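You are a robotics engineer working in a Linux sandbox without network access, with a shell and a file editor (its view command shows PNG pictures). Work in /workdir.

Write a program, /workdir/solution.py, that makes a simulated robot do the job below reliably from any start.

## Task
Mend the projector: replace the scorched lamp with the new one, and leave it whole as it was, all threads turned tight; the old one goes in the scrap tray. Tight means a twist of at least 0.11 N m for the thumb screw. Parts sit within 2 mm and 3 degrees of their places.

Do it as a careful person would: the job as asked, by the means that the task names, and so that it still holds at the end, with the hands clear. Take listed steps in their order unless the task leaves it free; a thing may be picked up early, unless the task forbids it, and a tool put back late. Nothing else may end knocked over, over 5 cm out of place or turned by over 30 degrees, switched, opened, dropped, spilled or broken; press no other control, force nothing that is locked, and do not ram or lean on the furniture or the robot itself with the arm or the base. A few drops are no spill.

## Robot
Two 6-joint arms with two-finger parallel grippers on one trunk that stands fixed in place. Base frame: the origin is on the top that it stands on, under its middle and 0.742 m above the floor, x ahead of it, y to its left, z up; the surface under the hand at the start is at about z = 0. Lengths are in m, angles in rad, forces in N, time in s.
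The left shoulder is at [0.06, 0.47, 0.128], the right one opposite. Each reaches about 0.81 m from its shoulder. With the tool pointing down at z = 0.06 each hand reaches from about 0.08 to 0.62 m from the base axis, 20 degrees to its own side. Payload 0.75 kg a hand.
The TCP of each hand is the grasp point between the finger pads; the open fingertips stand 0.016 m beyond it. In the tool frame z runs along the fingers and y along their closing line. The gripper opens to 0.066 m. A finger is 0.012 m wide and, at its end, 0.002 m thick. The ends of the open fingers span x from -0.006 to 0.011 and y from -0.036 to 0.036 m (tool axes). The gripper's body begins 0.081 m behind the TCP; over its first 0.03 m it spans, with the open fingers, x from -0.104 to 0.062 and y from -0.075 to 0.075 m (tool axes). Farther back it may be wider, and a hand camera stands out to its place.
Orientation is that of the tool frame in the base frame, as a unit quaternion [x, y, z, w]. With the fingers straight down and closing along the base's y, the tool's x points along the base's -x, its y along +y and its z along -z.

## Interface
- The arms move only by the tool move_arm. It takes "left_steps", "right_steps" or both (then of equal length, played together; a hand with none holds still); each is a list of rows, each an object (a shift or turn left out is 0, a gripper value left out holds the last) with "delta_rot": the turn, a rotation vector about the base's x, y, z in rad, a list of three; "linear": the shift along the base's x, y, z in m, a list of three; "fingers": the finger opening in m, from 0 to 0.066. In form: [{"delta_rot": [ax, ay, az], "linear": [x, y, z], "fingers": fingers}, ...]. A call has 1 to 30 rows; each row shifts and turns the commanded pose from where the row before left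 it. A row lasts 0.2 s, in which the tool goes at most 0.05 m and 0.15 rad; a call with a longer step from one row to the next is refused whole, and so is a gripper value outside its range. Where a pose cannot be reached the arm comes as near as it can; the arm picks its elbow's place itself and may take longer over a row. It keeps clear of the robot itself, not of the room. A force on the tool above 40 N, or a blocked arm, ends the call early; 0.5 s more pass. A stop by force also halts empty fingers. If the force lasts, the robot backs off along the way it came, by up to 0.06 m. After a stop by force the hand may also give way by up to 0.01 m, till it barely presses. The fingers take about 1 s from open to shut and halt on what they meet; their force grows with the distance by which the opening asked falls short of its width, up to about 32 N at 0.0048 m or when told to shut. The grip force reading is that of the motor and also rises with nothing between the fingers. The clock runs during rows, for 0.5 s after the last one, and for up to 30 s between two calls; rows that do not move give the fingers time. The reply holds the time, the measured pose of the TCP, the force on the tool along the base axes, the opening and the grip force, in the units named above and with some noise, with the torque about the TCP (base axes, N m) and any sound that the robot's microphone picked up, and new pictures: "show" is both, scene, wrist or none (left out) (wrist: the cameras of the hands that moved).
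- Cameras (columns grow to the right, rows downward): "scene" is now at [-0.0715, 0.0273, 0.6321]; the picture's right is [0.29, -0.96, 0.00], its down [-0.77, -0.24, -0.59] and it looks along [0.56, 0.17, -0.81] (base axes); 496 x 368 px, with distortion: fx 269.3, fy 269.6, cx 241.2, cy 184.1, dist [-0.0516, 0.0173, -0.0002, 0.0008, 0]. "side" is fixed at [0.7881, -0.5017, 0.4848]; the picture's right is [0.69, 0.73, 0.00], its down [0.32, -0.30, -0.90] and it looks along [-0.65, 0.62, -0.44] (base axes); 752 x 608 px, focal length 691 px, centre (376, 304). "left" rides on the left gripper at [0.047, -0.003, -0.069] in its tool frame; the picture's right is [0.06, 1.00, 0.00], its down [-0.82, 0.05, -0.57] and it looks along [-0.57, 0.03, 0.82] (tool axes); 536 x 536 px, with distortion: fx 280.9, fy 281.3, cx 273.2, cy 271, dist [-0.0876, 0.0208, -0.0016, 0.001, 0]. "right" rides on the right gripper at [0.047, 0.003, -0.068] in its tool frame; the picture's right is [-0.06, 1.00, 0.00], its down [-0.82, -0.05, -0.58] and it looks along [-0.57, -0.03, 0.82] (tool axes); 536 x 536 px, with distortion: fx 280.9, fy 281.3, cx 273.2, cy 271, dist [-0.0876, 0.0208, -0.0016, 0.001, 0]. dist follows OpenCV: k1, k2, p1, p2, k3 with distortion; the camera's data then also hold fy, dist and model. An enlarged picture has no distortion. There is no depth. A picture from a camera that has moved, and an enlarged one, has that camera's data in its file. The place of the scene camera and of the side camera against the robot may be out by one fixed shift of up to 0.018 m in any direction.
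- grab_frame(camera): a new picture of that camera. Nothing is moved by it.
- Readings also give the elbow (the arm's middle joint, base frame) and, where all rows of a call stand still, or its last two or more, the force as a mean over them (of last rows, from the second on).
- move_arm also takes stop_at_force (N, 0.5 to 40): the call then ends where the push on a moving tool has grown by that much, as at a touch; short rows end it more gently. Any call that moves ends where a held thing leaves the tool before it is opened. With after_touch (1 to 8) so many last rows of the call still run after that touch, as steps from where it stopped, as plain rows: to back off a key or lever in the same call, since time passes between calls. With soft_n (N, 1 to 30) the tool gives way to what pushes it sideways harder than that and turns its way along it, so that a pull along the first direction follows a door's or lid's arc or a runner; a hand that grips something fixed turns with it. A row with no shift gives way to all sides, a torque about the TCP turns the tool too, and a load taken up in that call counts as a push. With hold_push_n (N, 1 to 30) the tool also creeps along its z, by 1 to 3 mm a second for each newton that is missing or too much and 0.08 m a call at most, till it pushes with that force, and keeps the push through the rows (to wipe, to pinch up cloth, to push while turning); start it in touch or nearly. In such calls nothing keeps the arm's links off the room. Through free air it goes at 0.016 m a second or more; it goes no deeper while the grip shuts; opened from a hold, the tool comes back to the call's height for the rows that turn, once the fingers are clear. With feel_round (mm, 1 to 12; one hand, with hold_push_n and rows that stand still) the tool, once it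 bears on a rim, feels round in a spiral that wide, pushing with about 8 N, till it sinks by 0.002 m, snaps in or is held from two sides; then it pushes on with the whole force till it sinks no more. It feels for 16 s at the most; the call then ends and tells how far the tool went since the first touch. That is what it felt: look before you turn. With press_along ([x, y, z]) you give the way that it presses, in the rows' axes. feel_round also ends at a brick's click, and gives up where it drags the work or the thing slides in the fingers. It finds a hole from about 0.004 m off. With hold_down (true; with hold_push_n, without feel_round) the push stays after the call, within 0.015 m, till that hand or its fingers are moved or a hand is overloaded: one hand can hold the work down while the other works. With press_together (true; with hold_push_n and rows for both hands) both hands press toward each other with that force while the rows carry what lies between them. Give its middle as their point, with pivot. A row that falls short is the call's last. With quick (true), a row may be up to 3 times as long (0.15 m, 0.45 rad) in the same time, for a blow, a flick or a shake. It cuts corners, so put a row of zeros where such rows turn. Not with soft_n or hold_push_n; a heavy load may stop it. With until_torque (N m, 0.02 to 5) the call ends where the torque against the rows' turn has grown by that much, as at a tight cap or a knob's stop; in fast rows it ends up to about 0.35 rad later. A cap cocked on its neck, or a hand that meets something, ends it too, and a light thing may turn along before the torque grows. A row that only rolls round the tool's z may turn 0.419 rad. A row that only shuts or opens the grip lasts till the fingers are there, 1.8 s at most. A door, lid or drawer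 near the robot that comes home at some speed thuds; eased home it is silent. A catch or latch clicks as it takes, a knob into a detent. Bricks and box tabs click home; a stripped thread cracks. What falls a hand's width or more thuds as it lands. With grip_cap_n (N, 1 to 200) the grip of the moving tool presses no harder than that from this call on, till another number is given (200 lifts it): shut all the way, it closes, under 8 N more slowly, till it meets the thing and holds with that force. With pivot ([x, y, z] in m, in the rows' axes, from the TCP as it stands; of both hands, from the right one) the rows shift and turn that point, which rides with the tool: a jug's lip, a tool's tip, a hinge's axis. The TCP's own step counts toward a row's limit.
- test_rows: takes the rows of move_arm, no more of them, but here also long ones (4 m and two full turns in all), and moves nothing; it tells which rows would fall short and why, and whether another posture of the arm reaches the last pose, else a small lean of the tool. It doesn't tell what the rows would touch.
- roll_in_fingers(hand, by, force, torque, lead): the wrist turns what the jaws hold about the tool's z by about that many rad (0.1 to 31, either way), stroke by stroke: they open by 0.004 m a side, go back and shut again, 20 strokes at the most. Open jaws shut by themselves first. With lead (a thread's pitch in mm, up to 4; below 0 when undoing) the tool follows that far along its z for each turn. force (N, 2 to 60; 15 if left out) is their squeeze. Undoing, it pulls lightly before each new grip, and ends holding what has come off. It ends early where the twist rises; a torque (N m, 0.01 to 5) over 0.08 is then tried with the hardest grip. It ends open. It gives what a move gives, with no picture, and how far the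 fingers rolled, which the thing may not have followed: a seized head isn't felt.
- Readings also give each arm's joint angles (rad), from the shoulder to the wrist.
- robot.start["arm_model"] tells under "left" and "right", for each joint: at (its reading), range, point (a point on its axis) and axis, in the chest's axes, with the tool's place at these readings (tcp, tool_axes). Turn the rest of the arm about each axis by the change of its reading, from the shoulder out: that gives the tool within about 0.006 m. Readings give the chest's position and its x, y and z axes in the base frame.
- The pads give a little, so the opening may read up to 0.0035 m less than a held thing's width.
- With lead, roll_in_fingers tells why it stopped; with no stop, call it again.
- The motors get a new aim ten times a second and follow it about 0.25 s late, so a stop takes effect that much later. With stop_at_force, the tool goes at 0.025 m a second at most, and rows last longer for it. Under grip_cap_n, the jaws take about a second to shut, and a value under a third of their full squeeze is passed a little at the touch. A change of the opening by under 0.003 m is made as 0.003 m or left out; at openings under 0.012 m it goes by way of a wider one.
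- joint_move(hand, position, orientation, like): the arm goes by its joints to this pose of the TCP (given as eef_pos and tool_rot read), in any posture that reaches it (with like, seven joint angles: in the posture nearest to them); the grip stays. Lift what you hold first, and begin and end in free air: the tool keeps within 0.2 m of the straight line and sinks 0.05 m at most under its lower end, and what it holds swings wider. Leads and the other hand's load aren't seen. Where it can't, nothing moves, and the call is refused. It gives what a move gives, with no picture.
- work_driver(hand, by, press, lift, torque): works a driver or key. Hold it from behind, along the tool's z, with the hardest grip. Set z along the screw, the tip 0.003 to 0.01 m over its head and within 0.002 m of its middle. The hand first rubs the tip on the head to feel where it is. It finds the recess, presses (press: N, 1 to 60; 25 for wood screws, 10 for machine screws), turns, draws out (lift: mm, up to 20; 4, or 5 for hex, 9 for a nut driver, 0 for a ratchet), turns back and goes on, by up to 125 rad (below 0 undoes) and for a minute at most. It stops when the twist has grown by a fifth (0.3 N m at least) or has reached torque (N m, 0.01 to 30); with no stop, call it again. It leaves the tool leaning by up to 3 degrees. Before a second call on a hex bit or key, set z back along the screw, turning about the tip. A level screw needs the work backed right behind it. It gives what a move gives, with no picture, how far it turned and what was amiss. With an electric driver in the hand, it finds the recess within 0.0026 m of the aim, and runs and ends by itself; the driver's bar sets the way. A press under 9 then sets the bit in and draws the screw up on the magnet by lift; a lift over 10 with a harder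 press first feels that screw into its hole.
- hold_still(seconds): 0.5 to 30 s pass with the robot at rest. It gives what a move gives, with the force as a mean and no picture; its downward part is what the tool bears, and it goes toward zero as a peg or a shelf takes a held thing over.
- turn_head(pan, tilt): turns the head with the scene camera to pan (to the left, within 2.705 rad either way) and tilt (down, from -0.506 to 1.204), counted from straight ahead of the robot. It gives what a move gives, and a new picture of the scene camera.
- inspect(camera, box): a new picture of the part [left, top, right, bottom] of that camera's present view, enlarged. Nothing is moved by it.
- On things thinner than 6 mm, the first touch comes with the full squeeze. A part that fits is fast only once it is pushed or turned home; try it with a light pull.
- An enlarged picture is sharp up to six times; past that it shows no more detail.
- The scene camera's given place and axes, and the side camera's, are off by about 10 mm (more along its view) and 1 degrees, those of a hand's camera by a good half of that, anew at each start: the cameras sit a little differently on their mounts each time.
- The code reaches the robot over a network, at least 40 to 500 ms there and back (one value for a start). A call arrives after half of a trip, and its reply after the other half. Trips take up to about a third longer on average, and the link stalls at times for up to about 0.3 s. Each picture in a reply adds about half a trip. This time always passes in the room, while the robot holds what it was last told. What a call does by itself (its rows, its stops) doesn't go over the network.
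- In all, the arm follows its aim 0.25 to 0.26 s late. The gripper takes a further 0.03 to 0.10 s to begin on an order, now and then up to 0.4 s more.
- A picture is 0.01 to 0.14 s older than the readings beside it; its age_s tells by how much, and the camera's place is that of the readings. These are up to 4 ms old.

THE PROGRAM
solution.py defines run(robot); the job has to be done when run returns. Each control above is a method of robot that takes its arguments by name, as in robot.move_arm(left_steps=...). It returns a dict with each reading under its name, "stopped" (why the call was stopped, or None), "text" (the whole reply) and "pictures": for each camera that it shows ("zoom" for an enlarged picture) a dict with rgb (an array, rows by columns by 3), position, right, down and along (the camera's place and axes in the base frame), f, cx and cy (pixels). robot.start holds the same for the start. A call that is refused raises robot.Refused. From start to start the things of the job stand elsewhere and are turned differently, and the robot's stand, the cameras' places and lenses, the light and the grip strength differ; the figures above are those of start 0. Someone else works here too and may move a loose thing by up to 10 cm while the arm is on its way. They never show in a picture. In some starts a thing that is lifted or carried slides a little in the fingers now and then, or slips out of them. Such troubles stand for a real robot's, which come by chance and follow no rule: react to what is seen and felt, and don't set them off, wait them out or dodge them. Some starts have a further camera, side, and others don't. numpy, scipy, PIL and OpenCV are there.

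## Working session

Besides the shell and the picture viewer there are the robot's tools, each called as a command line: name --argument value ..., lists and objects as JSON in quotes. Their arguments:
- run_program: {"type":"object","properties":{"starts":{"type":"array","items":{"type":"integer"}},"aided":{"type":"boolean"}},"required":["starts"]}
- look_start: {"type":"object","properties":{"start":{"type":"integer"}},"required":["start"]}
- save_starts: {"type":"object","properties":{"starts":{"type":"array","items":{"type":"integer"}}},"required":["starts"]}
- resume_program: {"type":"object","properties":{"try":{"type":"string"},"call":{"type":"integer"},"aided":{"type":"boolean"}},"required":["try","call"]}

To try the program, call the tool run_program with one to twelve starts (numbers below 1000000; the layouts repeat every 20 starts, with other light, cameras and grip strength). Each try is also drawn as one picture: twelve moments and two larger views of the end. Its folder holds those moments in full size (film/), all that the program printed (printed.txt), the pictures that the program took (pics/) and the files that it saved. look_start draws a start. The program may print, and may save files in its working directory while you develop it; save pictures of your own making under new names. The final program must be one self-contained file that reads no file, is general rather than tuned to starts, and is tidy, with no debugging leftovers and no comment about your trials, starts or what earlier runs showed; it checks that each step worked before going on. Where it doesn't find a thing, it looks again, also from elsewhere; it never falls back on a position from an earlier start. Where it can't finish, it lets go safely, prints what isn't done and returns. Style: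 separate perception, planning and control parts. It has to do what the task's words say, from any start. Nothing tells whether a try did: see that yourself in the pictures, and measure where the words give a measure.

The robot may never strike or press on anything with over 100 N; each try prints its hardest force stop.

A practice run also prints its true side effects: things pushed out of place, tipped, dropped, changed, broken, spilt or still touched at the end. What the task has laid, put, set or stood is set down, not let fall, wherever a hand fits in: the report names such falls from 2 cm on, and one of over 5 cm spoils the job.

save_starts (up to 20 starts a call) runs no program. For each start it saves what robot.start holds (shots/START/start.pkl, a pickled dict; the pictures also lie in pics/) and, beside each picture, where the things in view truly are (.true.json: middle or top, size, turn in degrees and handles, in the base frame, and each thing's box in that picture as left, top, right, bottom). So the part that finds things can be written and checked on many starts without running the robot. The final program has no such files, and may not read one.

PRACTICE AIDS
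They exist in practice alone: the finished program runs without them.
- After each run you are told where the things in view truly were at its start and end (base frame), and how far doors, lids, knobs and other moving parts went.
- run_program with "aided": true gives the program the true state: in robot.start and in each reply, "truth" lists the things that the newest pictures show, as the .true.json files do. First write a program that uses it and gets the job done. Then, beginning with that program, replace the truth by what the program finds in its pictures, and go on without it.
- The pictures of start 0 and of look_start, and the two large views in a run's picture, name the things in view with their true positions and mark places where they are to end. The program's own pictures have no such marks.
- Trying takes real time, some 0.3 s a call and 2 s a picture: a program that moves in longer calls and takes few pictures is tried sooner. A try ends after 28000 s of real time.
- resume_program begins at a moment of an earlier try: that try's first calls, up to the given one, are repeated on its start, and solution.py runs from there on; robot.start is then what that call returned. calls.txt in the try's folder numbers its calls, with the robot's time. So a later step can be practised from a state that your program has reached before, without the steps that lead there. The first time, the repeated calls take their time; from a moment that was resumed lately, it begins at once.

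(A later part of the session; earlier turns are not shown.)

```bash
cd /workdir && cat src/e_plan.py
```

```text
# ----------------------------------------------------------------------------------------------
# Planning: reach, clearance and routes of one arm
# ----------------------------------------------------------------------------------------------

class Kinematics:
    """The six turning joints of one arm, from the model that the robot tells."""

    def __init__(self, model, chest):
        self.offsets = np.zeros(6)       # true joint angles less read ones
        self.used = [i for i, axis in enumerate(model["axis"]) if np.any(axis)]
        self.at = np.array(model["at"])[self.used]
        self.range = np.array(model["range"])[self.used]
        self.axes = np.array([unit(model["axis"][i]) for i in self.used])
        self.points = np.array(model["point"])[self.used] + chest
        self.tool = pose(Rotation.from_matrix(np.array(model["tool_axes"]).T).as_matrix(), model["tcp"] + chest)
        self.shoulder = self.points[1]
        self.roll_sense = np.sign(self.axes[5] @ self.tool[:3, 2])

    def chain(self, joints):
        """The tool's pose, and each joint's axis and a point on it."""
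        link, axes, points = np.eye(4), [], []
        for axis, point, angle in zip(self.axes, self.points, joints - self.at):
            axes.append(link[:3, :3] @ axis)
            points.append(link[:3, :3] @ point + link[:3, 3])
            rot = cv2.Rodrigues(axis * angle)[0]
            link = link @ pose(rot, point - rot @ point)
        return link @ self.tool, np.array(axes), np.array(points)

    def forward(self, joints):
        """The tool's pose and its Jacobian."""
        tool, axes, points = self.chain(joints)
        return tool, np.c_[np.cross(axes, tool[:3, 3] - points), axes].T

    def solve(self, target, near):
        """The joint angles next to near that give the target pose, or None; their ranges are not checked."""
        joints = np.array(near, float)
        for _ in range(25):
            tool, jacobian = self.forward(joints)
            miss = gap(tool, target)
            if np.abs(miss).max() < 2e-5:
                return joints
            step = np.linalg.solve(jacobian.T @ jacobian + 1e-6 * np.eye(6), jacobian.T @ miss)
            joints += step * min(1, 0.5 / np.abs(step).max())
        return None

    def stretch(self, tool):
        """Distance of the wrist from the shoulder."""
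        return np.linalg.norm(apply(tool, (0, 0, -0.2)) - self.shoulder)

    def allows(self, joints, margin):
        """Whether the joints keep a margin from their stops, and the wrist from its straight position."""
        if joints is None:
            return False
        read = joints - self.offsets
        return read[4] > 0.15 + margin and np.all((read > self.range[:, 0] + margin) & (read < self.range[:, 1] - margin))

    def posture(self, tool):
        """Joint angles, elbow up, that reach a pose with some ease, or None."""
        if self.stretch(tool) > 0.592:
            return None
        facing = heading(apply(tool, (0, 0, -0.2)) - self.shoulder)
        waist = self.at[0] + self.axes[0, 2] * wrap(facing - heading(self.points[4] - self.shoulder))
        joints = np.array([waist, 0.2, 1.7, 0, 1.2, 0])
        seed = self.chain(joints)[0]
        twist = inv(seed) @ upended(-seed[:3, 2]).T @ upended(-tool[:3, 2]) @ tool
        joints[5] = self.roll_sense * heading(twist[:3, 0])
        joints = self.solve(tool, joints)
        if joints is not None:
            joints[5] = wrap(joints[5])
        return joints if self.allows(joints, 0.15) and abs(joints[3]) < 1.5 else None


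def spread(a, b, count):
    return np.linspace(np.asarray(a, float), np.asarray(b, float), count).reshape(-1, 3)


def finger_points(opening):
    """Points on the fingers' outer corners, in the tool frame."""
    y = opening / 2 / MM
    tips = [(-2, y, 16), (7, y, 16), (-2, y + 2.5, 16), (8.5, y + 2.5, 15)]
    roots = [(-28, y + 7, -56), (24, y + 5, -56), (-28, y + 35, -56), (24, y + 35, -56)]
    points = spread(tips, roots, 10)
    return MM * np.r_[points, points * [1, -1, 1]]


def palm_points():
    """Points on the gripper's body and its cameras, in the tool frame."""
    grid = [(x, y, z) for x in (-45, 0, 45) for y in np.linspace(-75, 75, 7) for z in (-81, -115)]
    grid += [(x, y, z) for x in (-104, -75, 62) for y in (-45, 0, 45) for z in (-81, -115, -150)]
    return MM * np.array(grid + [(x, y, -57) for x in (35, 60) for y in (-15, 15)], float)


def box_points(low, high, count=3):
    """Points on a box's surface."""
    grid = np.stack(np.meshgrid(*np.linspace(low, high, count).T), -1).reshape(-1, 3)
    return grid[np.any((grid == low) | (grid == high), 1)]


def distances(points, shape):
    """How far each point stays outside a shape's blocks; near their corners it errs low."""
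    return np.min([(points @ planes[:, :3].T + planes[:, 3]).max(1) for planes in shape.blocks], 0)


def post(a, b, radius):
    """A block round the stretch from a to b."""
    ring = apply(upended(unit(np.subtract(b, a))).T, circle(0, 0, 0, radius / MM, 8))
    return block(np.r_[ring + np.asarray(a) / MM, ring + np.asarray(b) / MM])


def straight(start, goal, step, swing):
    """Poses on the straight way to a goal, the start left out."""
    way = gap(start, goal)
    count = int(max(np.linalg.norm(way[:3]) / step, np.linalg.norm(way[3:]) / swing)) + 1
    return [moved(start, way * (k + 1) / count) for k in range(count)]


def raised(tool, height):
    return shift(z=max(0.0, height - tool[2, 3])) @ tool


class Planner:
    """Tells which poses and routes one arm can take among obstacles."""

    PALM = palm_points()
    STEP, SWING = 0.03, 0.11

    def __init__(self, kinematics):
        self.kinematics = kinematics

    def clearance(self, tool, opening, obstacles, load=None):
        """The hand's least distance from obstacles, less a margin for each of its parts."""
        least = min(distances(apply(tool, finger_points(opening)), obstacles).min() - 0.003,
                    distances(apply(tool, self.PALM), obstacles).min() - 0.012,
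                    distances(apply(tool, [(0, 0, -0.15), (0, 0, -0.2)]), obstacles).min() - 0.05)
        return least if load is None else min(least, distances(apply(tool, load), obstacles).min())

    def fits(self, tools, opening, obstacles):
        """Whether the hand can be at all of these poses."""
        return (all(self.clearance(tool, opening, obstacles) >= 0 for tool in tools)
                and all(self.kinematics.posture(tool) is not None for tool in tools))

    def easiest(self, grasps, places, obstacles):
        """The first grasp that fits a thing at all of its places, if possible without a long stretch; or None."""
        options = [(grasp, [tool for place in places for tool in grasp.poses(place)]) for grasp in grasps]
        options.sort(key=lambda option: max(0.55, *map(self.kinematics.stretch, option[1])))
        return next((grasp for grasp, tools in options if self.fits(tools, grasp.opening, obstacles)), None)

    def follows(self, joints, path):
        """The joint angles along a path, or None where the arm cannot follow it."""
        track = [joints]
        for tool in path:
            track.append(self.kinematics.solve(tool, track[-1]))
            if not self.kinematics.allows(track[-1], 0.01) or np.abs(track[-1] - track[-2]).max() > 0.5:
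                return None
        return np.array(track)

    def level_way(self, joints, start, goal, bow):
        """A path from start to goal that turns as the joints would; bow blends it toward their arc."""
        near, far = self.kinematics.solve(start, joints), self.kinematics.posture(goal)
        if near is None or far is None:
            return None
        count = int(np.abs(far - near).sum() / 0.05) + 2
        arc = [self.kinematics.chain(near + (far - near) * t)[0] for t in np.linspace(0, 1, count)]
        for tool, at in zip(arc, np.linspace(start[:3, 3], goal[:3, 3], count)):
            tool[:3, 3] = at + bow * (tool[:3, 3] - at)
        path = [start]
        for tool, after in zip(arc[1:], arc[2:]):
            ahead = gap(path[-1], after)
            if np.linalg.norm(ahead[:3]) > self.STEP or np.linalg.norm(ahead[3:]) > self.SWING:
                path.append(tool)
        return path[1:] + [goal]

    def route(self, joints, start, goal, opening, obstacles, load=None):
        """The lowest way up, across and down to a goal that keeps clear of the obstacles, or None."""
        heights = np.arange(min(start[2, 3], goal[2, 3]), 0.33, 0.015)
        best, most = None, -0.004
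        for height, bow in ((height, bow) for height in heights for bow in (0, 1, 0.4)):
            up, over = raised(start, height), raised(goal, height)
            across = self.level_way(joints, up, over, bow)
            if across is None:
                continue
            spare = min([self.clearance(tool, opening, obstacles, load) for tool in across[:-1]], default=1.0)
            path = straight(start, up, 0.015, 1) + [up] + across + [over] + straight(over, goal, 0.015, 1)
            if spare > most and self.follows(joints, path) is not None:
                best, most = path, spare + 0.002
                if spare >= 0.012:
                    break
        return best

    def lookout(self, point, opening, obstacles):
        """A pose from which the hand's camera sees a point from above, or None."""
        outward = pose(at=point) @ turn(Z * heading(point - self.kinematics.shoulder))
        poses = (outward @ turn(Y * (np.pi - lean)) @ shift(z=-back)
                 for back in (0.1, 0.14) for lean in np.radians([0, 15, -15, 30, 45]))
        return next((tool for tool in poses if self.fits([raised(tool, tool[2, 3] + 0.02), tool], opening, obstacles)), None)


# ----------------------------------------------------------------------------------------------
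# Planning: grasps, and how to get a lamp upright
# ----------------------------------------------------------------------------------------------

class Grasp:
    """The tool's pose in a thing's frame, the width between the pads, and the opening to come with."""

    PAD = np.array([0.0025, 0, 0.008])     # the middle of the pads' ends, in the tool frame

    def __init__(self, point, closing, approach, width, opening):
        y, z = unit(closing), unit(approach)
        self.pose = pose(np.c_[np.cross(y, z), y, z], point) @ shift(*-self.PAD)
        self.width, self.opening = width, opening

    def poses(self, thing, back=0.04):
        """The tool's poses at the thing and drawn back from it."""
        return [thing @ self.pose, thing @ self.pose @ shift(z=-back)]

    def lean(self, thing):
        return angle_between((thing @ self.pose)[:3, 2], -Z)


def handle_grasp(point, lean, side):
    """A grasp on the faces of an upright tab. The camera lies to that side in y, and the hand leans toward it."""
    return Grasp(point, side * X, -np.cos(lean) * Z - side * np.sin(lean) * Y, 0.012, 0.028)


def screw_grasps(tipped):
    """Grasps on the head of a screw with that pose in its hole, which close across the plane of its tilt."""
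    up = tipped[:3, :3].T @ Z
    return [Grasp((0, 0, SCREW_NECK - 0.005), sense * np.cross(Z, up), -Z - share * (up - Z), SCREW_HEAD, 0.036)
            for share in (0.5, 0.0, 1.0) for sense in (1, -1)]


def lamp_grasps():
    """Grasps on a lamp's tab, by its faces or ends, and across its body, whose fingers stay off the rest."""
    grasps = []
    for s in (-1, 1):
        for angle in np.radians(np.arange(-80, 81, 10)):
            along, aside = np.cos(angle) * Z, np.sin(angle)
            grasps += [Grasp((0, 0, 0.013), s * X, -along - aside * Y, 0.012, 0.028),
                       Grasp((0, 0, 0.013), s * Y, -along - aside * X, 0.0415, 0.06)]
        for out in (X, -X, Y, -Y):
            point = out * (LAMP_BOX[1] @ np.abs(out) - 0.011) - 0.028 * Z
            grasps.append(Grasp(point, s * Z, -out, 0.056, 0.066))
    body = box(*(LAMP_BOX.T.ravel() / MM))
    return [g for g in grasps if distances(apply(g.pose, finger_points(g.opening)), body).min() > 0.003]


LAMP_GRASPS = lamp_grasps()
LAMP_POINTS = box_points(*LAMP_BOX)
SCREW_TIPS = np.array([(0, s * SCREW_Y, -SCREW_HANG) for s in (-1, 1)])
COVER_POINTS = np.r_[box_points(np.array([-0.042, -0.069, 0]), np.array([0.042, 0.069, 0.004]), 4), SCREW_TIPS]


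def bay_grasp(planner, projector, point, rise, side, least):
    """The least leaning grasp, from least degrees on, on a tab in the bay that the arm can lift by rise, or None."""
    for lean in np.radians(np.arange(least, 30, 4)):
        grasp = handle_grasp(point, lean, side)
        tool = projector @ shift(z=rise) @ grasp.pose
        if planner.kinematics.stretch(tool) < 0.58 + 0.02 * lean and planner.kinematics.posture(tool) is not None:
            return grasp
    return None


class LampPlanner:
    """Finds the next pick and place that brings a lamp to stand ready for a last grasp."""

    def __init__(self, planner, obstacles, last):
        self.planner, self.obstacles, self.last = planner, obstacles, last
        shoulder = planner.kinematics.shoulder
        ring = [shoulder * [1, 1, 0] + radius * np.array([np.cos(a), np.sin(a), 0])
                for radius in (0.28, 0.34, 0.4) for a in np.radians([-60, -45, -30, -15, 0, 15])]
        self.spots = [spot for spot in ring if distances(spot[None] + 0.12 * Z, obstacles)[0] > 0.1
                      and distances(spot[None] + 0.1 * Z, obstacles)[0] > 0.095]

    def fits(self, lamp, grasp):
        return self.planner.fits(grasp.poses(lamp), grasp.opening, self.obstacles)

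    def ready(self, lamp):
        return lamp[2, 2] > 0.95 and self.fits(lamp, self.last)

    def picks(self, lamp, lean=0.0):
        """The grasps that the lamp allows where it is, those that lean about so much first."""
        level = [g for g in LAMP_GRASPS if abs((lamp @ g.pose)[2, 1]) < 0.6 and g.lean(lamp) < 1.1]
        return [g for g in sorted(level, key=lambda g: abs(g.lean(lamp) - lean)) if self.fits(lamp, g)]

    def places(self, lamp, up, spots):
        """Poses over spots with the axis up pointing upward, those nearest the lamp's first."""
        poses = [place for spot in spots for place in spun(spot, [lamp_rest(up)], 12)]
        return sorted(poses, key=lambda p: np.linalg.norm(gap(lamp, p) * [1, 1, 1, 0.1, 0.1, 0.1]))

    def put_away(self, lamp, in_hand, opening, spots):
        """A pose over one of the spots in which the hand can leave the lamp as it holds it, or None."""
        return next((place for place in self.places(lamp, upward_axis(lamp), spots)
                     if self.planner.fits([place @ inv(in_hand)], min(opening, 0.066), self.obstacles)), None)

    def standing_moves(self, lamp, count=None):
        """Grasps, each with the nearest place, that make the lamp ready at once."""
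        places = self.places(lamp, Z, self.spots)[:count]
        for grasp in self.picks(lamp, 0.0 if lamp[2, 2] > 0.7 else 0.7):
            if grasp.lean(np.eye(4)) < 1.25:
                yield from islice(((grasp, p) for p in places if self.fits(p, grasp) and self.ready(p)), 1)

    def roomy_moves(self, lamp):
        """Grasps and places that only take the lamp to where it can be stood up."""
        picks = self.picks(lamp)
        for place in self.places(lamp, upward_axis(lamp), self.spots) if picks else []:
            grasp = next((g for g in picks if self.fits(place, g)), None)
            if grasp is not None and next(self.standing_moves(place, 40), None):
                yield grasp, place

    def has_way(self, lamp, grasp, place):
        start, load = lamp @ grasp.pose, apply(inv(grasp.pose), LAMP_POINTS)
        return self.planner.route(self.planner.kinematics.posture(start), start, shift(z=0.02) @ place @ grasp.pose,
                                  grasp.width, self.obstacles, load) is not None

    def next_move(self, lamp):
        """The grasp and place of the next move, or None."""
        moves = chain(islice(self.standing_moves(lamp), 3), islice(self.roomy_moves(lamp), 6))
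        return next((move for move in moves if self.has_way(lamp, *move)), None)


TABLE = box(-2000, 2000, -2000, 2000, -500, 0)


def stand(shoulders):
    """The head's pole and the arms' bases."""
    base = Shape(post((0, 0, 0), (0, 0, 0.02), 0.11), post((0, 0, 0), (0, 0, 0.19), 0.07), box(-200, 0, -50, 50, 0, 55))
    return Shape(post((0, 0, 0), (0, 0, 0.09), 0.05), post((0, 0, 0.08), (-0.13, 0, 0.45), 0.026),
                 *[base.placed(shift(*at[:2])) for at in shoulders])


def surroundings(projector):
    """The projector with its lens, and the room behind it in which its leaflet stands."""
    leaflet = block([(x, y, z) for x, z in [(165, -107), (290, 160), (480, 160), (480, -107)] for y in (-310, 400)])
    return Shape(CASE_BLOCKS, box(-84, -70, 80, 165, -95, -12), leaflet).placed(projector)
```

```bash
cd /workdir && cat src/f_arm.py
```

```text
# ----------------------------------------------------------------------------------------------
# Control: the arms and the head
# ----------------------------------------------------------------------------------------------

class Trouble(Exception):
    """A step did not work."""


class Arm:
    """One soft arm with its hand and camera. Poses given and returned are true ones, as far as known."""

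    STICKING = np.array([2.5, 11, 7, 3, 4, 4]) * 1e-3         # how far each joint trails its command
    STIFFNESS = np.array([150, 345, 365, 60, 120, 10.0])      # N m per rad
    CONTACT = 12.0                                            # N; more than friction makes the force read
    ROUGH, FINE = (2 * MM, 3 * MM, 0.03), (1 * MM, 1.6 * MM, 0.016)     # misses sideways, in height, in turn

    def __init__(self, robot, name):
        self.robot, self.name = robot, name
        self.kinematics = Kinematics(robot.start["arm_model"][name], np.array(robot.start["chest position"]))
        self.planner = Planner(self.kinematics)
        self.side = np.sign(self.kinematics.shoulder[1])
        self.load = None
        self.heard = ""
        self.take(robot.start)
        self.aimed = levelled(self.read, self.read[2, 3])     # the commanded pose; the hands start pointing down
        self.sag = self.lead                                  # the part of the lead that only bears the arm's weight
        reach = self.kinematics.forward(self.joints)[1][:3]
        self.doubt = np.linalg.inv(np.eye(6) / 0.05 ** 2 + reach.T @ reach / 0.007 ** 2)     # covariance of the offsets
        self.learnt_at = np.full(6, np.inf)
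        picture = Picture(robot.start["pictures"][name])
        self.mount = self.nominal_mount = inv(self.read) @ picture.reported
        self.mount_share = 0.0
        self.calibrate(picture)

    def take(self, reply):
        """Keep the readings of a reply."""
        name = self.name
        self.read = pose(Rotation.from_quat(reply[name + "_tool_rot"]).as_matrix(), reply[name + "_eef_pos"])
        rounded = np.array(reply[name + "_joint angles"])[self.kinematics.used]
        exact = self.kinematics.solve(self.read, rounded)
        self.read_joints = rounded if exact is None else exact
        self.opening = reply[name + "_grip_width"]
        self.bearing = reply[name + "_wrist_force"][2]        # how hard the hand presses down, give or take friction
        self.twist = -np.array(reply[name + "_torque"]) @ self.read[:3, 2]
        self.heard += reply["text"]

    @property
    def joints(self):
        return self.read_joints + self.kinematics.offsets

    @property
    def pose(self):
        return self.kinematics.chain(self.joints)[0]

    @property
    def lead(self):
        """The commanded joint angles less the read ones."""
        commanded = self.kinematics.solve(self.aimed, self.read_joints)
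        return np.zeros(6) if commanded is None else commanded - self.read_joints

    @property
    def trail(self):
        """The part of the lead that works against friction or presses on something."""
        return self.lead - self.sag

    @trail.setter
    def trail(self, trail):
        self.sag = self.lead - trail

    def links(self):
        """Blocks round the upper arm, the forearm and the hand."""
        points = self.kinematics.chain(self.joints)[2]
        palm = Shape(box(-104, 62, -45, 45, -150, -81), box(-45, 45, -75, 75, -120, -81), box(-15, 15, -45, 45, -81, 16))
        return Shape(post(points[1], points[2], 0.04), post(points[2], points[4], 0.035),
                     post(points[4], points[5], 0.04), palm.placed(self.pose))

    def picture(self):
        return Picture(self.robot.grab_frame(camera=self.name)["pictures"][self.name])

    def view(self, picture, obstacles):
        return View(picture, self.pose @ self.mount, Shape(obstacles, gripper_blocks(self.opening).placed(self.pose)))

    def calibrate(self, picture):
        """Measure how the camera sits on the empty hand, if the fingers show better than before."""
        mount, fit = hand_camera_mount(picture, self.nominal_mount, self.opening)
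        if fit.share > self.mount_share:
            self.mount, self.mount_share = mount, fit.share

    def learn(self, fit, rest, noise):
        """Refine the joints' offsets by a thing that is fitted at one pose and must be at another.

        noise tells how well its height and its turns about x, y and z are known. Gives its pose as seen after that.
        """
        ahead, miss = inv(self.pose) @ fit.pose, gap(fit.pose, rest)[2:]
        _, axes, points = self.kinematics.chain(self.joints)
        slopes = np.c_[np.cross(axes, fit.pose[:3, 3] - points), axes].T[2:]
        weight = np.linalg.inv(slopes @ self.doubt @ slopes.T + np.diag(np.square(noise)))
        if fit.count > 100 and np.abs(self.read_joints - self.learnt_at)[:5].max() > 0.1 and miss @ weight @ miss < 36:
            gain = self.doubt @ slopes.T @ weight
            self.kinematics.offsets = self.kinematics.offsets + gain @ miss
            self.doubt = self.doubt - gain @ slopes @ self.doubt + np.eye(6) * 0.002 ** 2
            self.learnt_at = self.read_joints
        return self.pose @ ahead

    def send(self, rows, **options):
        """Play rows; tells whether they all ran."""
        for k in range(0, len(rows), 30):
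            reply = self.robot.move_arm(**{self.name + "_steps": rows[k:k + 30]}, **options)
            self.take(reply)
            ran = not reply["stopped"] and "out of reach" not in reply["text"]
            for row in rows[k:k + 30]:
                self.aimed = moved(self.aimed, np.r_[row.get("linear", [0, 0, 0]), row.get("delta_rot", [0, 0, 0])])
            if not ran:
                self.aimed = self.read
            if self.load is not None and ("left the tool" in reply["text"] or self.opening < 0.004):
                lost = self.let_load_be()
                raise Trouble(f"the {lost.name} slipped from the fingers")
            if not ran:
                return False
        return True

    def let_load_be(self):
        thing, self.load = self.load, None
        thing.put(thing.pose)
        return thing

    def command(self, aims):
        """Lead the command through joint angles; tells whether nothing stopped it."""
        tools = [self.aimed] + [self.kinematics.chain(joints - self.kinematics.offsets + self.sag)[0] for joints in aims]
        rows = []
        for before, after in zip(tools, tools[1:]):
            way = gap(before, after)
            count = int(max(np.linalg.norm(way[:3]) / 0.045, np.linalg.norm(way[3:]) / 0.14)) + 1
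            rows += [{"linear": (way[:3] / count).tolist(), "delta_rot": (way[3:] / count).tolist()}] * count
        return self.send(rows + [{}])

    def slack(self):
        """The part of the trail that the joints' friction explains."""
        return np.clip(self.trail, -self.STICKING, self.STICKING)

    def follow(self, path, touching=False):
        """Go along a path of poses, with each joint's command ahead of it by its sticking.

        When touching, a shortfall is kept in mind as pressure; else it is taken for friction.
        """
        track = self.planner.follows(self.joints, path)
        if track is None:
            raise Trouble(f"the {self.name} arm cannot reach {np.round(path[-1][:3, 3], 2)}")
        rest, trail, aims = track[0], self.slack(), []
        for joints in track[1:]:
            going = np.abs(joints - rest) > 0.0012
            trail = np.where(going, np.sign(joints - rest) * self.STICKING, trail)
            rest = np.where(going, joints, rest)
            aims.append(joints + trail)
        if not self.command(aims):
            raise Trouble(f"the {self.name} arm was stopped on its way")
        if not touching:
            if self.bearing > self.CONTACT:
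                self.ease()
                raise Trouble(f"the {self.name} hand meets something")
            self.trail = np.where((self.joints - track[0]) * np.sign(trail) > 0.0015, trail, self.slack())

    def move(self, target, step=0.012, touching=False):
        self.follow(straight(self.pose, target, step, 0.1), touching)

    def travel(self, goal, obstacles):
        """Go to a pose round the obstacles."""
        load = None if self.load is None else apply(self.load.local, self.load.points)
        path = self.planner.route(self.joints, self.pose, goal, self.opening, obstacles, load)
        if path is None:
            raise Trouble(f"the {self.name} arm has no free way to {np.round(goal[:3, 3], 2)}")
        self.follow(path)

    def miss(self, target):
        """How far the tool is from a pose sideways, in height and in turn."""
        miss = gap(self.pose, target)
        return np.array([np.hypot(*miss[:2]), abs(miss[2]), np.linalg.norm(miss[3:])])

    def settle(self, target, within):
        """Go to a pose in free air. The joints stick and slip, so the move is repeated, with ever wider bounds."""
        for attempt in range(12):
            if np.all(self.miss(target) < np.array(within) * max(1.0, 0.7 + 0.15 * attempt)):
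                return
            self.move(target)
        raise Trouble(f"the {self.name} hand does not get to its place")

    def push(self, force):
        """Bear on what the hand holds with about this force; tells whether nothing stopped it."""
        joints = self.joints
        lead = self.kinematics.forward(joints)[1][:3].T @ force / self.STIFFNESS
        lead += np.clip(8 * lead, -self.STICKING, self.STICKING)
        return self.command([joints + self.trail + (lead - self.trail) * part for part in (0.5, 1)])

    def ease(self):
        """Take the pressure off."""
        if np.abs(self.trail - self.slack()).max() > 0.002:
            self.command([self.joints + self.slack()])

    def centre(self):
        """Bring the command to where the arm is, so that it has no reason to creep."""
        self.command([self.joints])

    def lower(self, goal):
        """Lower the load to a pose, urging it with a few newtons at most; tells whether it gets there."""
        for lead in (0.0, 0.004, 0.008):
            self.move(shift(z=-lead) @ goal, 0.004, touching=True)
            if self.pose[2, 3] < goal[2, 3] + 0.004:
                return True
        self.ease()
        return False

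    def draw_back(self, distance):
        """Draw the hand back along its fingers, as much of the distance as the arm can follow."""
        path = straight(self.pose, self.pose @ shift(z=-distance), 0.008, 0.1)
        while path and self.planner.follows(self.joints, path) is None:
            path.pop()
        if path:
            self.follow(path)

    def touch_down(self, expected, beyond=0.016):
        """Lower the load to about a pose and on till it rests; tells whether it does."""
        for depth in np.arange(0.002, beyond, 0.003):
            target = shift(z=-depth) @ expected
            self.move(target, 0.005, touching=True)
            if self.pose[2, 3] - target[2, 3] > 0.003:
                self.ease()
                return True
        self.ease()
        return False

    def roll(self, angle, step=0.41, **options):
        """Turn the wrist's last joint alone; tells whether nothing stopped it."""
        count = int(abs(angle) / step) + 1
        return self.send([{"delta_rot": (self.aimed[:3, 2] * angle / count).tolist()}] * count, **options)

    def room_to_roll(self, sense):
        """How far the wrist can still turn about the tool's z in that sense."""
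        return 2.85 - sense * self.kinematics.roll_sense * self.read_joints[5]

    def open(self, opening):
        if self.load is not None:
            self.let_load_be()
        if abs(self.opening - opening) > 0.003:
            self.send([{"fingers": opening}])

    def close(self, width, squeeze=200):
        """Shut the fingers on something of that width."""
        self.send([{"fingers": 0.0}], grip_cap_n=squeeze)
        if not -0.0045 < self.opening - width < 0.003:
            raise Trouble(f"the {self.name} hand holds {self.opening / MM:.0f} mm instead of {width / MM:.0f} mm")


class Head:
    """The head with the scene camera."""

    GLANCES = [(0.15, 1.1), (0.8, 1.15), (-0.6, 1.15), (0.3, 0.8)]

    def __init__(self, robot):
        self.robot = robot
        self.error = np.eye(4)        # takes the camera's reported pose to its true one

    def views(self, obstacles):
        for pan, tilt in self.GLANCES:
            picture = Picture(self.robot.turn_head(pan=pan, tilt=tilt)["pictures"]["scene"])
            yield View(picture, self.error @ picture.reported, obstacles)

    def zoom(self, view, point, radius):
        """An enlarged view round a point of the present one."""
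        size = np.array([view.picture.width, view.picture.height])
        half = radius * view.picture.focal[0] / np.linalg.norm(point - view.camera[:3, 3]) * size / size[1]
        middle = np.clip(view.pixels(point), half, size - half)
        reply = self.robot.inspect(camera="scene", box=np.r_[middle - half, middle + half].astype(int).tolist())
        picture = Picture(reply["pictures"]["zoom"])
        return View(picture, self.error @ picture.reported, view.obstacles)
```

```bash
cd /workdir && sed -n 1,340p src/g_job.py
```

```text
# ----------------------------------------------------------------------------------------------
# The workplace: where things are, kept up to date by looking
# ----------------------------------------------------------------------------------------------

class Thing:
    """A rigid thing. Its pose is kept against its base: an arm, another thing, or None for the table."""

    def __init__(self, name, shape, points=None, blocks=None):
        self.name, self.shape, self.points = name, shape, points
        self.blocks = (blocks or shape).bare()
        self.base = self.local = None
        self.set_down = False                     # whether a hand has laid it where it is
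        self.seen_by = self.seen_from = None      # the arm whose camera saw it last, and that arm's joints then

    @property
    def known(self):
        return self.local is not None and (not isinstance(self.base, Thing) or self.base.known)

    @property
    def pose(self):
        return self.local if self.base is None else self.base.pose @ self.local

    def put(self, where, base=None):
        self.base, self.local = base, where if base is None else inv(base.pose) @ where
        self.seen_by = None

    def slack(self, arm):
        """How far it may seem to have shifted and turned since it was last seen, if nothing has moved it."""
        if self.base is arm:
            return np.repeat([0.002, 0.02], 3)
        if self.seen_by is not arm:
            return FLAT
        swing = min(np.linalg.norm(arm.joints - self.seen_from), 2.0)
        return np.repeat([0.001 + 0.012 * swing, 0.005 + 0.02 * swing], 3)


class Workplace:
    """The robot's parts and the job's things."""

    def __init__(self, robot):
        self.left, self.right = self.arms = Arm(robot, "left"), Arm(robot, "right")
        self.head = Head(robot)
        self.stand = stand([arm.kinematics.shoulder for arm in self.arms])
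        self.projector = Thing("projector", PROJECTOR_CLOSE_UP, blocks=CASE_BLOCKS)
        self.tray = Thing("tray", TRAY, blocks=TRAY_WALLS)
        self.cover = Thing("cover", COVER, COVER_POINTS)
        self.new_lamp = Thing("new lamp", NEW_LAMP, LAMP_POINTS)
        self.old_lamp = Thing("old lamp", OLD_LAMP, LAMP_POINTS)
        self.screws = {side: Thing(f"{name} screw", SCREW) for side, name in ((1, "left"), (-1, "right"))}
        for side, screw in self.screws.items():
            screw.base, screw.local = self.cover, hanging(side)
        self.cover.base, self.cover.local = self.projector, np.eye(4)
        self.old_lamp.base, self.old_lamp.local = self.projector, shift(z=LAMP_HOME)
        self.things = [self.projector, self.tray, self.cover, self.new_lamp, self.old_lamp, *self.screws.values()]

    def blocks(self, *left_out):
        """What may hide a thing from a camera."""
        return Shape(*[thing.blocks.placed(thing.pose) for thing in self.things if thing.known and thing not in left_out])

    def view_of(self, arm, picture, thing):
        """A hand's view of a thing. Masked too are its load's rim, and a lamp's dark foot over the dark bay."""
        lies_on = [self.projector] if thing is self.cover and thing.pose[2, 3] > TOP / 2 else []
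        hiding = self.blocks(thing, *lies_on)
        if arm.load not in (None, thing, thing.base):
            hiding = Shape(hiding, arm.load.blocks.bare(0.002).placed(arm.load.pose))
        if thing is arm.load and thing.points is LAMP_POINTS and over_case(self.projector.pose, thing.pose[:3, 3]):
            hiding = Shape(hiding, LAMP_FOOT.placed(thing.pose))
        return arm.view(picture, hiding)

    def obstacles(self, arm, *left_out):
        """What an arm has to keep clear of."""
        carried = [thing for thing in self.things if arm.load is not None and arm.load in (thing, thing.base)]
        around = surroundings(self.projector.pose) if self.projector.known else Shape()
        others = [other.links() for other in self.arms if other is not arm]
        return Shape(TABLE, self.stand, around, self.blocks(self.projector, *carried, *left_out), *others)

    def on_projector(self, thing):
        """A thing's pose in the projector's frame."""
        return inv(self.projector.pose) @ thing.pose

    def lies_at(self, thing, place, distance, angle):
        """Whether a thing is about at a pose in the projector's frame."""
        miss = gap(place, self.on_projector(thing))
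        return np.linalg.norm(miss[:3]) < distance and np.linalg.norm(miss[3:]) < angle

    def rest(self, arm):
        """Take an empty hand out of the way."""
        goal = shift(0.33, arm.kinematics.shoulder[1], 0.25) @ turn(Y * np.pi)
        if arm.load is None and np.any(arm.miss(goal) > 0.1):
            arm.travel(goal, self.obstacles(arm))

    def detect(self, thing, view, closer):
        """Search a whole view for a thing; tells whether it is there."""
        if thing is self.projector:
            where = find_projector(view)
        elif thing is self.tray:
            where = find_tray(view)
        elif thing is self.cover:
            where = find_cover(view, closer, self.projector.pose, thing.pose)
        else:
            where = find_lamp(view, closer, self.projector.pose, thing.shape)
        if where is not None:
            self.lay(thing, where)
        return where is not None

    def lay(self, thing, where):
        """Note that a loose thing lies at a pose."""
        on_top = thing is not self.projector and over_case(self.projector.pose, where[:3, 3]) and where[2, 3] > TOP / 2
        thing.put(where, self.projector if on_top else None)

    def survey(self, thing):
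        """Find a thing with the head's camera."""
        for arm in self.arms:
            self.rest(arm)
        masked = [thing] + [other for other in self.things if thing in (other.base, getattr(other.base, "base", None))]
        robot = Shape(self.stand, *[arm.links() for arm in self.arms])
        if not any(self.detect(thing, view, self.head.zoom) for view in self.head.views(Shape(robot, self.blocks(*masked)))):
            raise Trouble(f"the {thing.name} is nowhere to be seen")

    def spot(self, arm, picture, thing, reach=0.015):
        """Fit a thing in a hand's picture near its known place; tells whether it is there."""
        view = self.view_of(arm, picture, thing)
        fit = track(view, thing.shape, thing.pose, reach, thing.slack(arm))
        if thing.points is LAMP_POINTS and thing.base is None:
            fit = right_way_round(view, thing.shape, fit, 1.15)
        if not fit.good(0.45):
            return False
        if thing is self.projector:
            if fit.count < 140 and fit.firmness < 0.5 and np.linalg.norm(gap(thing.pose, fit.pose)[3:]) > 0.035:
                return False      # a glimpse is too little to believe that it has turned
            thing.put(arm.learn(fit, levelled(thing.pose, TOP), (0.0015, 0.008, 0.008, 0.02)))
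        elif thing is self.tray:
            thing.put(grounded(view, fit.pose, 0.0))
        elif thing.base is None:
            height = lamp_height(upward_axis(fit.pose)) if thing.points is LAMP_POINTS else 0.0
            thing.put(arm.learn(fit, levelled(fit.pose, height), (0.003, 0.015, 0.015, 1.0)))
        else:
            thing.put(fit.pose, thing.base)
        thing.seen_by, thing.seen_from = arm, arm.joints
        return True

    def glance(self, arm, *things, reach=0.015):
        """Look at things with a hand's camera, and at the projector if one of them is on it.

        Gives the picture and the things that were not made out.
        """
        picture = arm.picture()
        if self.projector not in things and any(thing.base is self.projector for thing in things):
            self.spot(arm, picture, self.projector, reach)
        return picture, [thing for thing in things if not self.spot(arm, picture, thing, reach)]

    def sight(self, arm, *things, reach=0.015):
        """Look at things that have to be near their known places."""
        picture, missing = self.glance(arm, *things, reach=reach)
        if missing:
            raise Trouble(f"the {missing[0].name} is not where it should be")
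        return picture

    def visit(self, arm, thing, point=(0, 0, 0)):
        """Bring an empty hand over a point of a thing and look; search for the thing if it is not at its last place.

        Gives the picture.
        """
        for attempt in range(4):
            if not thing.known or attempt == 2:
                self.survey(thing)
            if thing.base is None:
                self.lay(thing, thing.pose)
            top = apply(thing.pose, point)
            top[2] = max(top[2] + 0.02, 0.07 if thing.base is None else 0.12)
            lookout = arm.planner.lookout(top, arm.opening, self.obstacles(arm))
            if lookout is None:
                raise Trouble(f"the {arm.name} hand cannot get over the {thing.name}")
            arm.travel(lookout, self.obstacles(arm))
            picture = arm.picture()
            arm.calibrate(picture)
            if thing.base is self.projector and not self.spot(arm, picture, self.projector, 0.04):
                self.survey(self.projector)
            elif self.spot(arm, picture, thing, 0.04):
                return picture
            elif not self.detect(thing, arm.view(picture, self.blocks(thing, *self.screws.values())), lambda view, *_: view):
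                self.survey(thing)
        raise Trouble(f"the {thing.name} cannot be made out")

    def spot_screw(self, arm, picture, side):
        """Fit a screw in its hole of the cover, however it rests there."""
        screw = self.screws[side]
        fit = search([self.view_of(arm, picture, screw)], SCREW, screw_rests(self.cover.pose, side),
                     [0.0015, 0.0015, 0.003, 0.05, 0.05, 0.001], 0, keep=5)
        if not fit.good(0.4, 8):
            raise Trouble(f"the {screw.name} is not in the cover")
        seen = inv(self.cover.pose) @ fit.pose
        screw.local = pose(upended(seen[:3, 2])[:3, :3].T, seen[:3, 3])
        return screw

    def screw_height(self, arm, side):
        """Look at a screw that stands in its insert; gives the height of its top over the projector's."""
        screw, picture = self.screws[side], self.sight(arm, self.projector)
        insert = self.projector.pose @ shift(0, side * SCREW_Y)
        fit = search([self.view_of(arm, picture, screw)], SCREW, [insert @ shift(z=z) for z in (-0.002, 0.0005, 0.003)],
                     [0.0003, 0.0003, 0.004, 0.01, 0.01, 0.001], 0)
        if not fit.good(0.5, 12):
            raise Trouble(f"the {screw.name} does not stand in its insert")
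        screw.put(fit.pose, self.cover)
        return (inv(insert) @ fit.pose)[2, 3] + SCREW_NECK


# ----------------------------------------------------------------------------------------------
# Control: picking things up and setting them down
# ----------------------------------------------------------------------------------------------

class Handling(Workplace):
    """The moves that all steps share."""

    def choose(self, arm):
        """Make room for an arm to work."""
        self.rest(self.right if arm is self.left else self.left)
        return arm

    def nearer_arm(self, thing):
        return self.choose(min(self.arms, key=lambda arm: np.linalg.norm(arm.kinematics.shoulder - thing.pose[:3, 3])))

    def come_to(self, arm, thing, grasp, look):
        """Bring the open fingers round a thing step by step, with a look before each step."""
        planned = thing.pose
        arm.open(grasp.opening)
        arm.travel(planned @ grasp.pose @ shift(z=-0.045), self.obstacles(arm))
        for back, within in ((0.035, arm.ROUGH), (0.02, arm.ROUGH), (0.0, arm.FINE)):
            look()
            if np.linalg.norm(gap(planned, thing.pose) * [1, 1, 1, 0.07, 0.07, 0.07]) > 0.022:
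                raise Trouble(f"the {thing.name} has been moved")
            arm.settle(thing.pose @ grasp.pose @ shift(z=-back), within)

    def pick(self, arm, thing, grasp):
        self.come_to(arm, thing, grasp, lambda: self.sight(arm, thing, reach=0.02))
        arm.close(grasp.width)
        thing.put(thing.pose, arm)
        arm.load, thing.set_down = thing, False

    def release(self, arm):
        """Let the load go where it rests, and draw the hand back."""
        thing = arm.load
        arm.ease()
        arm.open(min(0.066, arm.opening + 0.017))
        self.lay(thing, thing.pose)
        thing.set_down = True
        arm.draw_back(0.04)

    def carry(self, arm, place):
        """Bring the load to a pose."""
        arm.travel(place @ inv(arm.load.local), self.obstacles(arm))

    def set_down(self, arm, place):
        """Lower the load from just over a place till it rests there, and let go."""
        arm.settle(shift(z=0.012) @ place @ inv(arm.load.local), arm.ROUGH)
        if not arm.touch_down(place @ inv(arm.load.local)):
            raise Trouble(f"the {arm.load.name} finds nothing to rest on")
        self.release(arm)

    def off_target(self, arm, place, points):
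        """Look how far some points of the load are from a place on the projector, sideways and in height."""
        self.sight(arm, arm.load, self.projector)
        off = apply(self.on_projector(arm.load), points) - apply(place, points)
        return np.hypot(off[:, 0], off[:, 1]).max(), np.abs(off[:, 2]).max()

    def aim(self, arm, place, points, within, tries=6):
        """Steer the load by eye till some of its points are sideways as near to a place on the projector as asked.

        Gives the miss that is left.
        """
        for attempt in range(tries + 1):
            sideways, height = self.off_target(arm, place, points)
            if attempt == tries or (sideways < within * (1 + 0.1 * attempt) and height < 0.003):
                return sideways
            goal = self.projector.pose @ place @ inv(arm.load.local)
            if attempt % 2:
                arm.move(shift(z=0.005) @ goal)
            arm.move(goal, 0.004)

    def tab_grasp(self, arm):
        grasp = bay_grasp(arm.planner, self.projector.pose, (0, 0, 0.013), 0.075, arm.side, 16)
        if grasp is None:
            raise Trouble(f"the {arm.name} hand does not reach the bay")
        return grasp

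    def lamp_planner(self, arm, lamp):
        return LampPlanner(arm.planner, self.obstacles(arm, lamp), self.tab_grasp(arm))


# ----------------------------------------------------------------------------------------------
# The job
# ----------------------------------------------------------------------------------------------

class Job(Handling):
    """The steps of the repair. Each one looks first, so that it can be begun again after a mishap."""

    PARKING = shift(CASE[0] * MM, CASE[3] * MM, LIP) @ turn(-Z * np.pi / 4) @ shift(0.037)
    TIGHT = (0.21, 0.19, 0.17)     # twists to reach, grip by grip: well over 0.11 N m, since their reading is rough

    def steps(self):
        return [("find the projector", self.find_projector),
                ("stand the new lamp up", self.stand_new_lamp),
                ("undo the left screw", lambda: self.undo_screw(1)),
                ("undo the right screw", lambda: self.undo_screw(-1)),
                ("take the cover off", self.open_bay),
                ("put the old lamp in the tray", self.scrap_old_lamp),
                ("put the new lamp in", self.fit_new_lamp),
                ("put the cover back", self.close_bay),
                ("tighten the left screw", lambda: self.tighten_screw(1)),
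                ("tighten the right screw", lambda: self.tighten_screw(-1)),
                ("take the hands clear", self.clear_hands)]

    def find_projector(self):
        self.survey(self.projector)
        from_afar = self.projector.pose
        self.visit(self.left, self.projector)
        error = gap(from_afar, self.projector.pose)[:3]
        if np.linalg.norm(error) < 0.045:
            self.head.error = pose(at=error)

    def clear_hands(self):
        for arm in self.arms:
            self.rest(arm)

    # The screws

    def screw_arm(self, side):
        """The arm nearer to a screw, with its hand open over it."""
        arm = self.nearer_arm(self.screws[side])
        arm.open(0.036)
        self.straighten_screw(arm, side)
        arm.travel(self.over_screw(arm, side, 0.05), self.obstacles(arm))
        return arm

    def over_screw(self, arm, side, height):
        """The hand's pose upright over a screw's insert, turned as it is now."""
        return self.projector.pose @ shift(0, side * SCREW_Y, height) @ pose(levelled(self.on_projector(arm), 0)[:3, :3])
```

```bash
cd /workdir && sed -n 341,670p src/g_job.py
```

```text
    def wind_back(self, arm, side, sense):
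        """Turn the open hand back for a stroke in that sense; gives the screw's height."""
        if not arm.roll(-sense * arm.room_to_roll(-sense), until_torque=0.15):
            raise Trouble("a finger catches beside the screw")
        return self.screw_height(arm, side)

    def grip_screw(self, arm, side, height, squeeze):
        if self.on_projector(arm)[2, 3] > height + 0.015:
            arm.settle(self.over_screw(arm, side, height + 0.022), arm.ROUGH)
            self.sight(arm, self.projector)
        arm.settle(self.over_screw(arm, side, height + 0.005), arm.FINE)
        arm.centre()
        arm.close(SCREW_HEAD, squeeze)

    def leave_screw(self, arm):
        arm.ease()
        arm.open(0.036)
        arm.draw_back(0.03)

    def undo_screw(self, side):
        """Turn a screw out till it rises no more; it stays in the cover."""
        arm = self.screw_arm(side)
        heights, squeeze = [], 20
        for _ in range(16):
            heights.append(self.wind_back(arm, side, -1))
            stalled = len(heights) > 2 and heights[-1] - heights[-3] < 0.6 * MM
            if stalled and heights[-1] > 0.024:
                return self.leave_screw(arm)
            squeeze = 200 if stalled else squeeze
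            self.grip_screw(arm, side, heights[-1], squeeze)
            if heights[-1] > 0.0238:
                arm.push(-2 * Z)      # keeps the screw on its thread as it comes free
            arm.roll(-arm.room_to_roll(-1))
            arm.ease()
            arm.open(0.036)
        raise Trouble("the screw does not come loose")

    def pull_tight(self, arm, twist):
        """Turn a gripped screw on in small steps till it resists with a twist; tells whether it does."""
        readings = []
        while len(readings) < 14 and sum(readings[-3:]) / 3 < twist:
            arm.roll(0.05)
            readings.append(arm.twist)
        arm.roll(-0.03)
        return sum(readings[-3:]) / 3 >= twist

    def tighten_screw(self, side):
        """Run a screw in till its head bears, then pull it tight; slipping fingers take a new grip."""
        arm = self.screw_arm(side)
        bears, twists = False, chain(self.TIGHT, repeat(self.TIGHT[-1]))
        for _ in range(20):
            height = self.wind_back(arm, side, 1)
            low = height < SCREW_HOME + 0.0015
            self.grip_screw(arm, side, height, 200 if low else 15)
            if bears and low:
                if self.pull_tight(arm, next(twists)):
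                    return self.leave_screw(arm)
                bears = False
            else:
                if not low:
                    arm.push(-2 * Z)
                bears = not arm.roll(arm.room_to_roll(1), 0.15 if low else 0.41, until_torque=0.1)
            arm.centre()
            arm.open(0.036)
        raise Trouble("the screw does not get tight")

    def straighten_screw(self, arm, side):
        """Look at a screw and, if it has tipped in its hole, grip it and swing it upright."""
        cover, upright = self.cover, shift(z=0.004) @ hanging(side)
        for _ in range(4):
            screw = self.spot_screw(arm, self.visit(arm, cover, side * 0.6 * SCREW_Y * Y), side)
            if angle_between(screw.local[:3, 2], Z) < 0.25:
                return
            grasp = arm.planner.easiest(screw_grasps(screw.local), [screw.pose, cover.pose @ upright],
                                        self.obstacles(arm, screw))
            if grasp is None:
                break
            self.come_to(arm, screw, grasp, lambda: self.sight(arm, cover))
            arm.close(SCREW_HEAD, 15)
            arm.move(cover.pose @ upright @ inv(screw.pose) @ arm.pose, 0.003)
            if self.cover_seated():
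                arm.push(-3 * Z)
            self.leave_screw(arm)
        raise Trouble(f"the {self.screws[side].name} does not get upright")

    # The cover

    def cover_seated(self):
        return self.lies_at(self.cover, np.eye(4), 0.003, 0.04)

    def cover_parked(self):
        """Whether the cover lies safely across the projector's corner with both screws hanging free."""
        case, cover = self.projector.pose, self.cover.pose
        return (self.lies_at(self.cover, self.PARKING, 0.02, 0.2) and over_case(case, cover[:3, 3], -0.014)
                and not any(over_case(case, tip, 0.005) for tip in apply(cover, SCREW_TIPS)))

    def pick_cover(self, arm):
        grasp = bay_grasp(arm.planner, self.projector.pose, (0, 0.011, 0.014), 0.03, arm.side, 8)
        if grasp is None:
            raise Trouble(f"the {arm.name} hand does not reach the cover")
        self.pick(arm, self.cover, grasp)

    def lift_cover(self, arm):
        """Lift the held cover till its screws hang clear of the projector."""
        goal = shift(z=max(0.0, 0.022 - self.on_projector(self.cover)[2, 3])) @ arm.pose
        arm.move(goal, 0.005)
        if arm.miss(goal)[1] > 0.012:
            raise Trouble("the cover does not come off")
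        for side, screw in self.screws.items():
            screw.local = hanging(side)

    def park_cover(self, arm):
        """Lay the held cover across the projector's corner, where its screws hang free and so stay upright."""
        self.lift_cover(arm)
        self.carry(arm, shift(z=0.02) @ self.projector.pose @ self.PARKING)
        self.glance(arm, self.cover, self.projector)
        self.set_down(arm, self.projector.pose @ self.PARKING)

    def open_bay(self):
        """See to it that the cover is parked."""
        arm = self.choose(self.left)
        for _ in range(3):
            self.visit(arm, self.cover)
            if self.cover_parked():
                return
            self.pick_cover(arm)
            self.park_cover(arm)
        raise Trouble("the cover does not stay where it is put")

    def meet_inserts(self, arm):
        """Bring the tips of the held cover's screws just into the mouths of their inserts."""
        mouths = shift(z=SCREW_HANG)
        for _ in range(6):
            if self.aim(arm, shift(z=0.004) @ mouths, SCREW_TIPS, 0.001) < 0.002:
                for lead in (0.0, 0.001, 0.002, 0.003):
                    if self.on_projector(self.cover)[2, 3] > SCREW_HANG + 0.001:
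                        arm.move(self.projector.pose @ shift(z=-lead) @ mouths @ inv(self.cover.local), 0.002, True)
                sideways, height = self.off_target(arm, mouths, SCREW_TIPS)
                if sideways < 0.002 and height < 0.003:
                    return
            arm.move(shift(z=0.008) @ arm.pose, 0.003)
        raise Trouble("the screws do not find their inserts")

    def close_bay(self):
        """Set the cover's screws into their inserts and let it settle down along them.

        The hand cannot yield as the free cover does, so pushed all the way they would jam and spring out.
        """
        arm, cover = self.choose(self.left), self.cover
        self.visit(arm, cover)
        if self.cover_seated():
            return
        if not self.cover_parked():
            self.open_bay()
        for side in self.screws:
            self.straighten_screw(arm, side)
        self.pick_cover(arm)
        self.lift_cover(arm)
        self.carry(arm, shift(z=0.022) @ self.projector.pose)
        self.meet_inserts(arm)
        self.release(arm)
        self.lay(cover, self.projector.pose)
        self.visit(arm, cover)
        if not self.cover_seated():
            raise Trouble("the cover does not sit in its place")

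    # The lamps

    def in_bay(self, lamp):
        return self.lies_at(lamp, shift(z=LAMP_HOME + 0.025), 0.035, 0.1) and np.hypot(*self.on_projector(lamp)[:2, 3]) < 0.006

    def scrap_old_lamp(self):
        arm, lamp = self.choose(self.right), self.old_lamp
        self.survey(self.tray)
        self.visit(arm, lamp)
        if self.in_bay(lamp):
            self.pick(arm, lamp, self.tab_grasp(arm))
            seated = arm.pose
            for force in range(4, 40, 4):
                arm.push(force * Z)
                if arm.pose[2, 3] > seated[2, 3] + 0.003:
                    break
            arm.move(shift(z=0.067 - self.on_projector(lamp)[2, 3]) @ arm.pose, 0.005)
        else:
            grasps = self.lamp_planner(arm, lamp).picks(lamp.pose)
            if self.in_tray(lamp) and (lamp.set_down or not grasps):
                return
            if not grasps:
                raise Trouble("the old lamp cannot be gripped where it lies")
            self.pick(arm, lamp, grasps[0])
        self.lay_in_tray(arm)
        self.sight(arm, lamp)
        if not self.in_tray(lamp):
            raise Trouble("the old lamp is not in the tray")

    def in_tray(self, lamp):
        return np.all(np.abs(apply(inv(self.tray.pose) @ lamp.pose, LAMP_BOX.mean(0))) < [0.05, 0.065, 0.06])

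    def lay_in_tray(self, arm):
        lamp = self.old_lamp
        for _ in range(3):
            spot = self.tray.pose[:3, 3] + TRAY_FLOOR * Z
            place = self.lamp_planner(arm, lamp).put_away(lamp.pose, lamp.local, arm.opening + 0.017, [spot])
            if place is None:
                raise Trouble("the hand has no room in the tray")
            self.carry(arm, shift(z=0.045) @ place)
            _, missing = self.glance(arm, lamp, self.tray, reach=0.03)
            if self.tray in missing:
                self.survey(self.tray)
            offset = self.tray.pose[:3, 3] + TRAY_FLOOR * Z - spot
            if np.linalg.norm(offset) < 0.03:
                return self.set_down(arm, pose(at=offset) @ place)
        raise Trouble("the tray does not stay in its place")

    def lay_on_table(self, arm):
        lamp = arm.load
        planner = self.lamp_planner(arm, lamp)
        place = planner.put_away(lamp.pose, lamp.local, arm.opening + 0.017, planner.spots)
        if place is None:
            raise Trouble(f"there is no room for the {lamp.name}")
        self.carry(arm, shift(z=0.02) @ place)
        self.glance(arm, lamp)
        self.set_down(arm, place)

    def stand_new_lamp(self):
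        """Get the new lamp upright, turned so that its tab can be taken for the bay."""
        arm, lamp = self.choose(self.left), self.new_lamp
        for _ in range(5):
            self.visit(arm, lamp)
            planner = self.lamp_planner(arm, lamp)
            if self.in_bay(lamp) or planner.ready(lamp.pose):
                return
            move = planner.next_move(lamp.pose)
            if move is None:
                raise Trouble("the new lamp cannot be gripped where it lies")
            grasp, place = move
            self.pick(arm, lamp, grasp)
            self.carry(arm, shift(z=0.02) @ place)
            self.glance(arm, lamp)
            self.set_down(arm, place)
        raise Trouble("the new lamp does not stand")

    def enter_bay(self, arm):
        """Lower the held lamp's foot into the bay."""
        lamp, height = arm.load, lamp_height(Z)
        self.carry(arm, self.projector.pose @ shift(z=height + 0.016))
        for _ in range(4):
            self.aim(arm, shift(z=height + 0.005), LAMP_POINTS[LAMP_POINTS[:, 2] == -height], 0.001)
            if arm.lower(self.projector.pose @ shift(z=height - 0.011) @ inv(lamp.local)):
                return
            arm.move(shift(z=0.012) @ arm.pose)
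        raise Trouble("the new lamp catches at the bay's rim")

    def fit_new_lamp(self):
        arm, lamp = self.choose(self.left), self.new_lamp
        self.stand_new_lamp()
        self.pick(arm, lamp, self.tab_grasp(arm))
        if not self.in_bay(lamp):
            self.enter_bay(arm)
        for height in (0.015, LAMP_HOME + 0.005):
            if self.on_projector(lamp)[2, 3] > height:
                self.glance(arm, lamp, self.projector)
                if not arm.lower(self.projector.pose @ shift(z=height) @ inv(lamp.local)):
                    raise Trouble("the new lamp catches in the bay")
        arm.heard = ""
        for force in range(4, 40, 4):
            if not arm.push(-force * Z) or "snap" in arm.heard:
                break
        snapped = "snap" in arm.heard
        self.release(arm)
        self.sight(arm, lamp)
        if not self.lies_at(lamp, shift(z=LAMP_HOME), 0.004 if snapped else 0.0015, 0.06):
            raise Trouble("the new lamp has not gone home")

    # Mishaps

    def recover(self):
        """Put down what the hands hold, open them and lift them."""
        for arm in self.arms:
            arm.ease()
            if arm.load is self.cover:
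                self.park_cover(arm)
            elif arm.load is self.old_lamp:
                self.lay_in_tray(arm)
            elif arm.load is self.new_lamp:
                self.lay_on_table(arm)
            elif arm.pose[2, 3] < 0.2:
                arm.open(min(0.066, max(arm.opening + 0.008, 0.028)))
                arm.draw_back(0.035)

    def let_go(self):
        """Lower any load till it rests, and take the hands clear."""
        for arm in self.arms:
            if arm.load is not None:
                if not arm.touch_down(arm.pose, arm.pose[2, 3]):
                    raise Trouble(f"the {arm.load.name} finds nothing to rest on")
                self.release(arm)
        self.clear_hands()


def attempt(job, refused, name, step, tries=5):
    """Do a step, recovering and beginning it again after mishaps; tells whether it got done."""
    for k in range(tries):
        try:
            if k:
                job.recover()
            step()
            return True
        except (Trouble, refused) as trouble:
            print(f"{name}: {trouble}")
    return False


def run(robot):
    job = Job(robot)
    steps = job.steps()
    for k, (name, step) in enumerate(steps):
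        if not attempt(job, robot.Refused, name, step):
            attempt(job, robot.Refused, "put things down", job.recover, 1)
            attempt(job, robot.Refused, "let go", job.let_go, 1)
            print("Not done:", "; ".join(name for name, _ in steps[k:]))
            return
    print("The projector is mended.")
```

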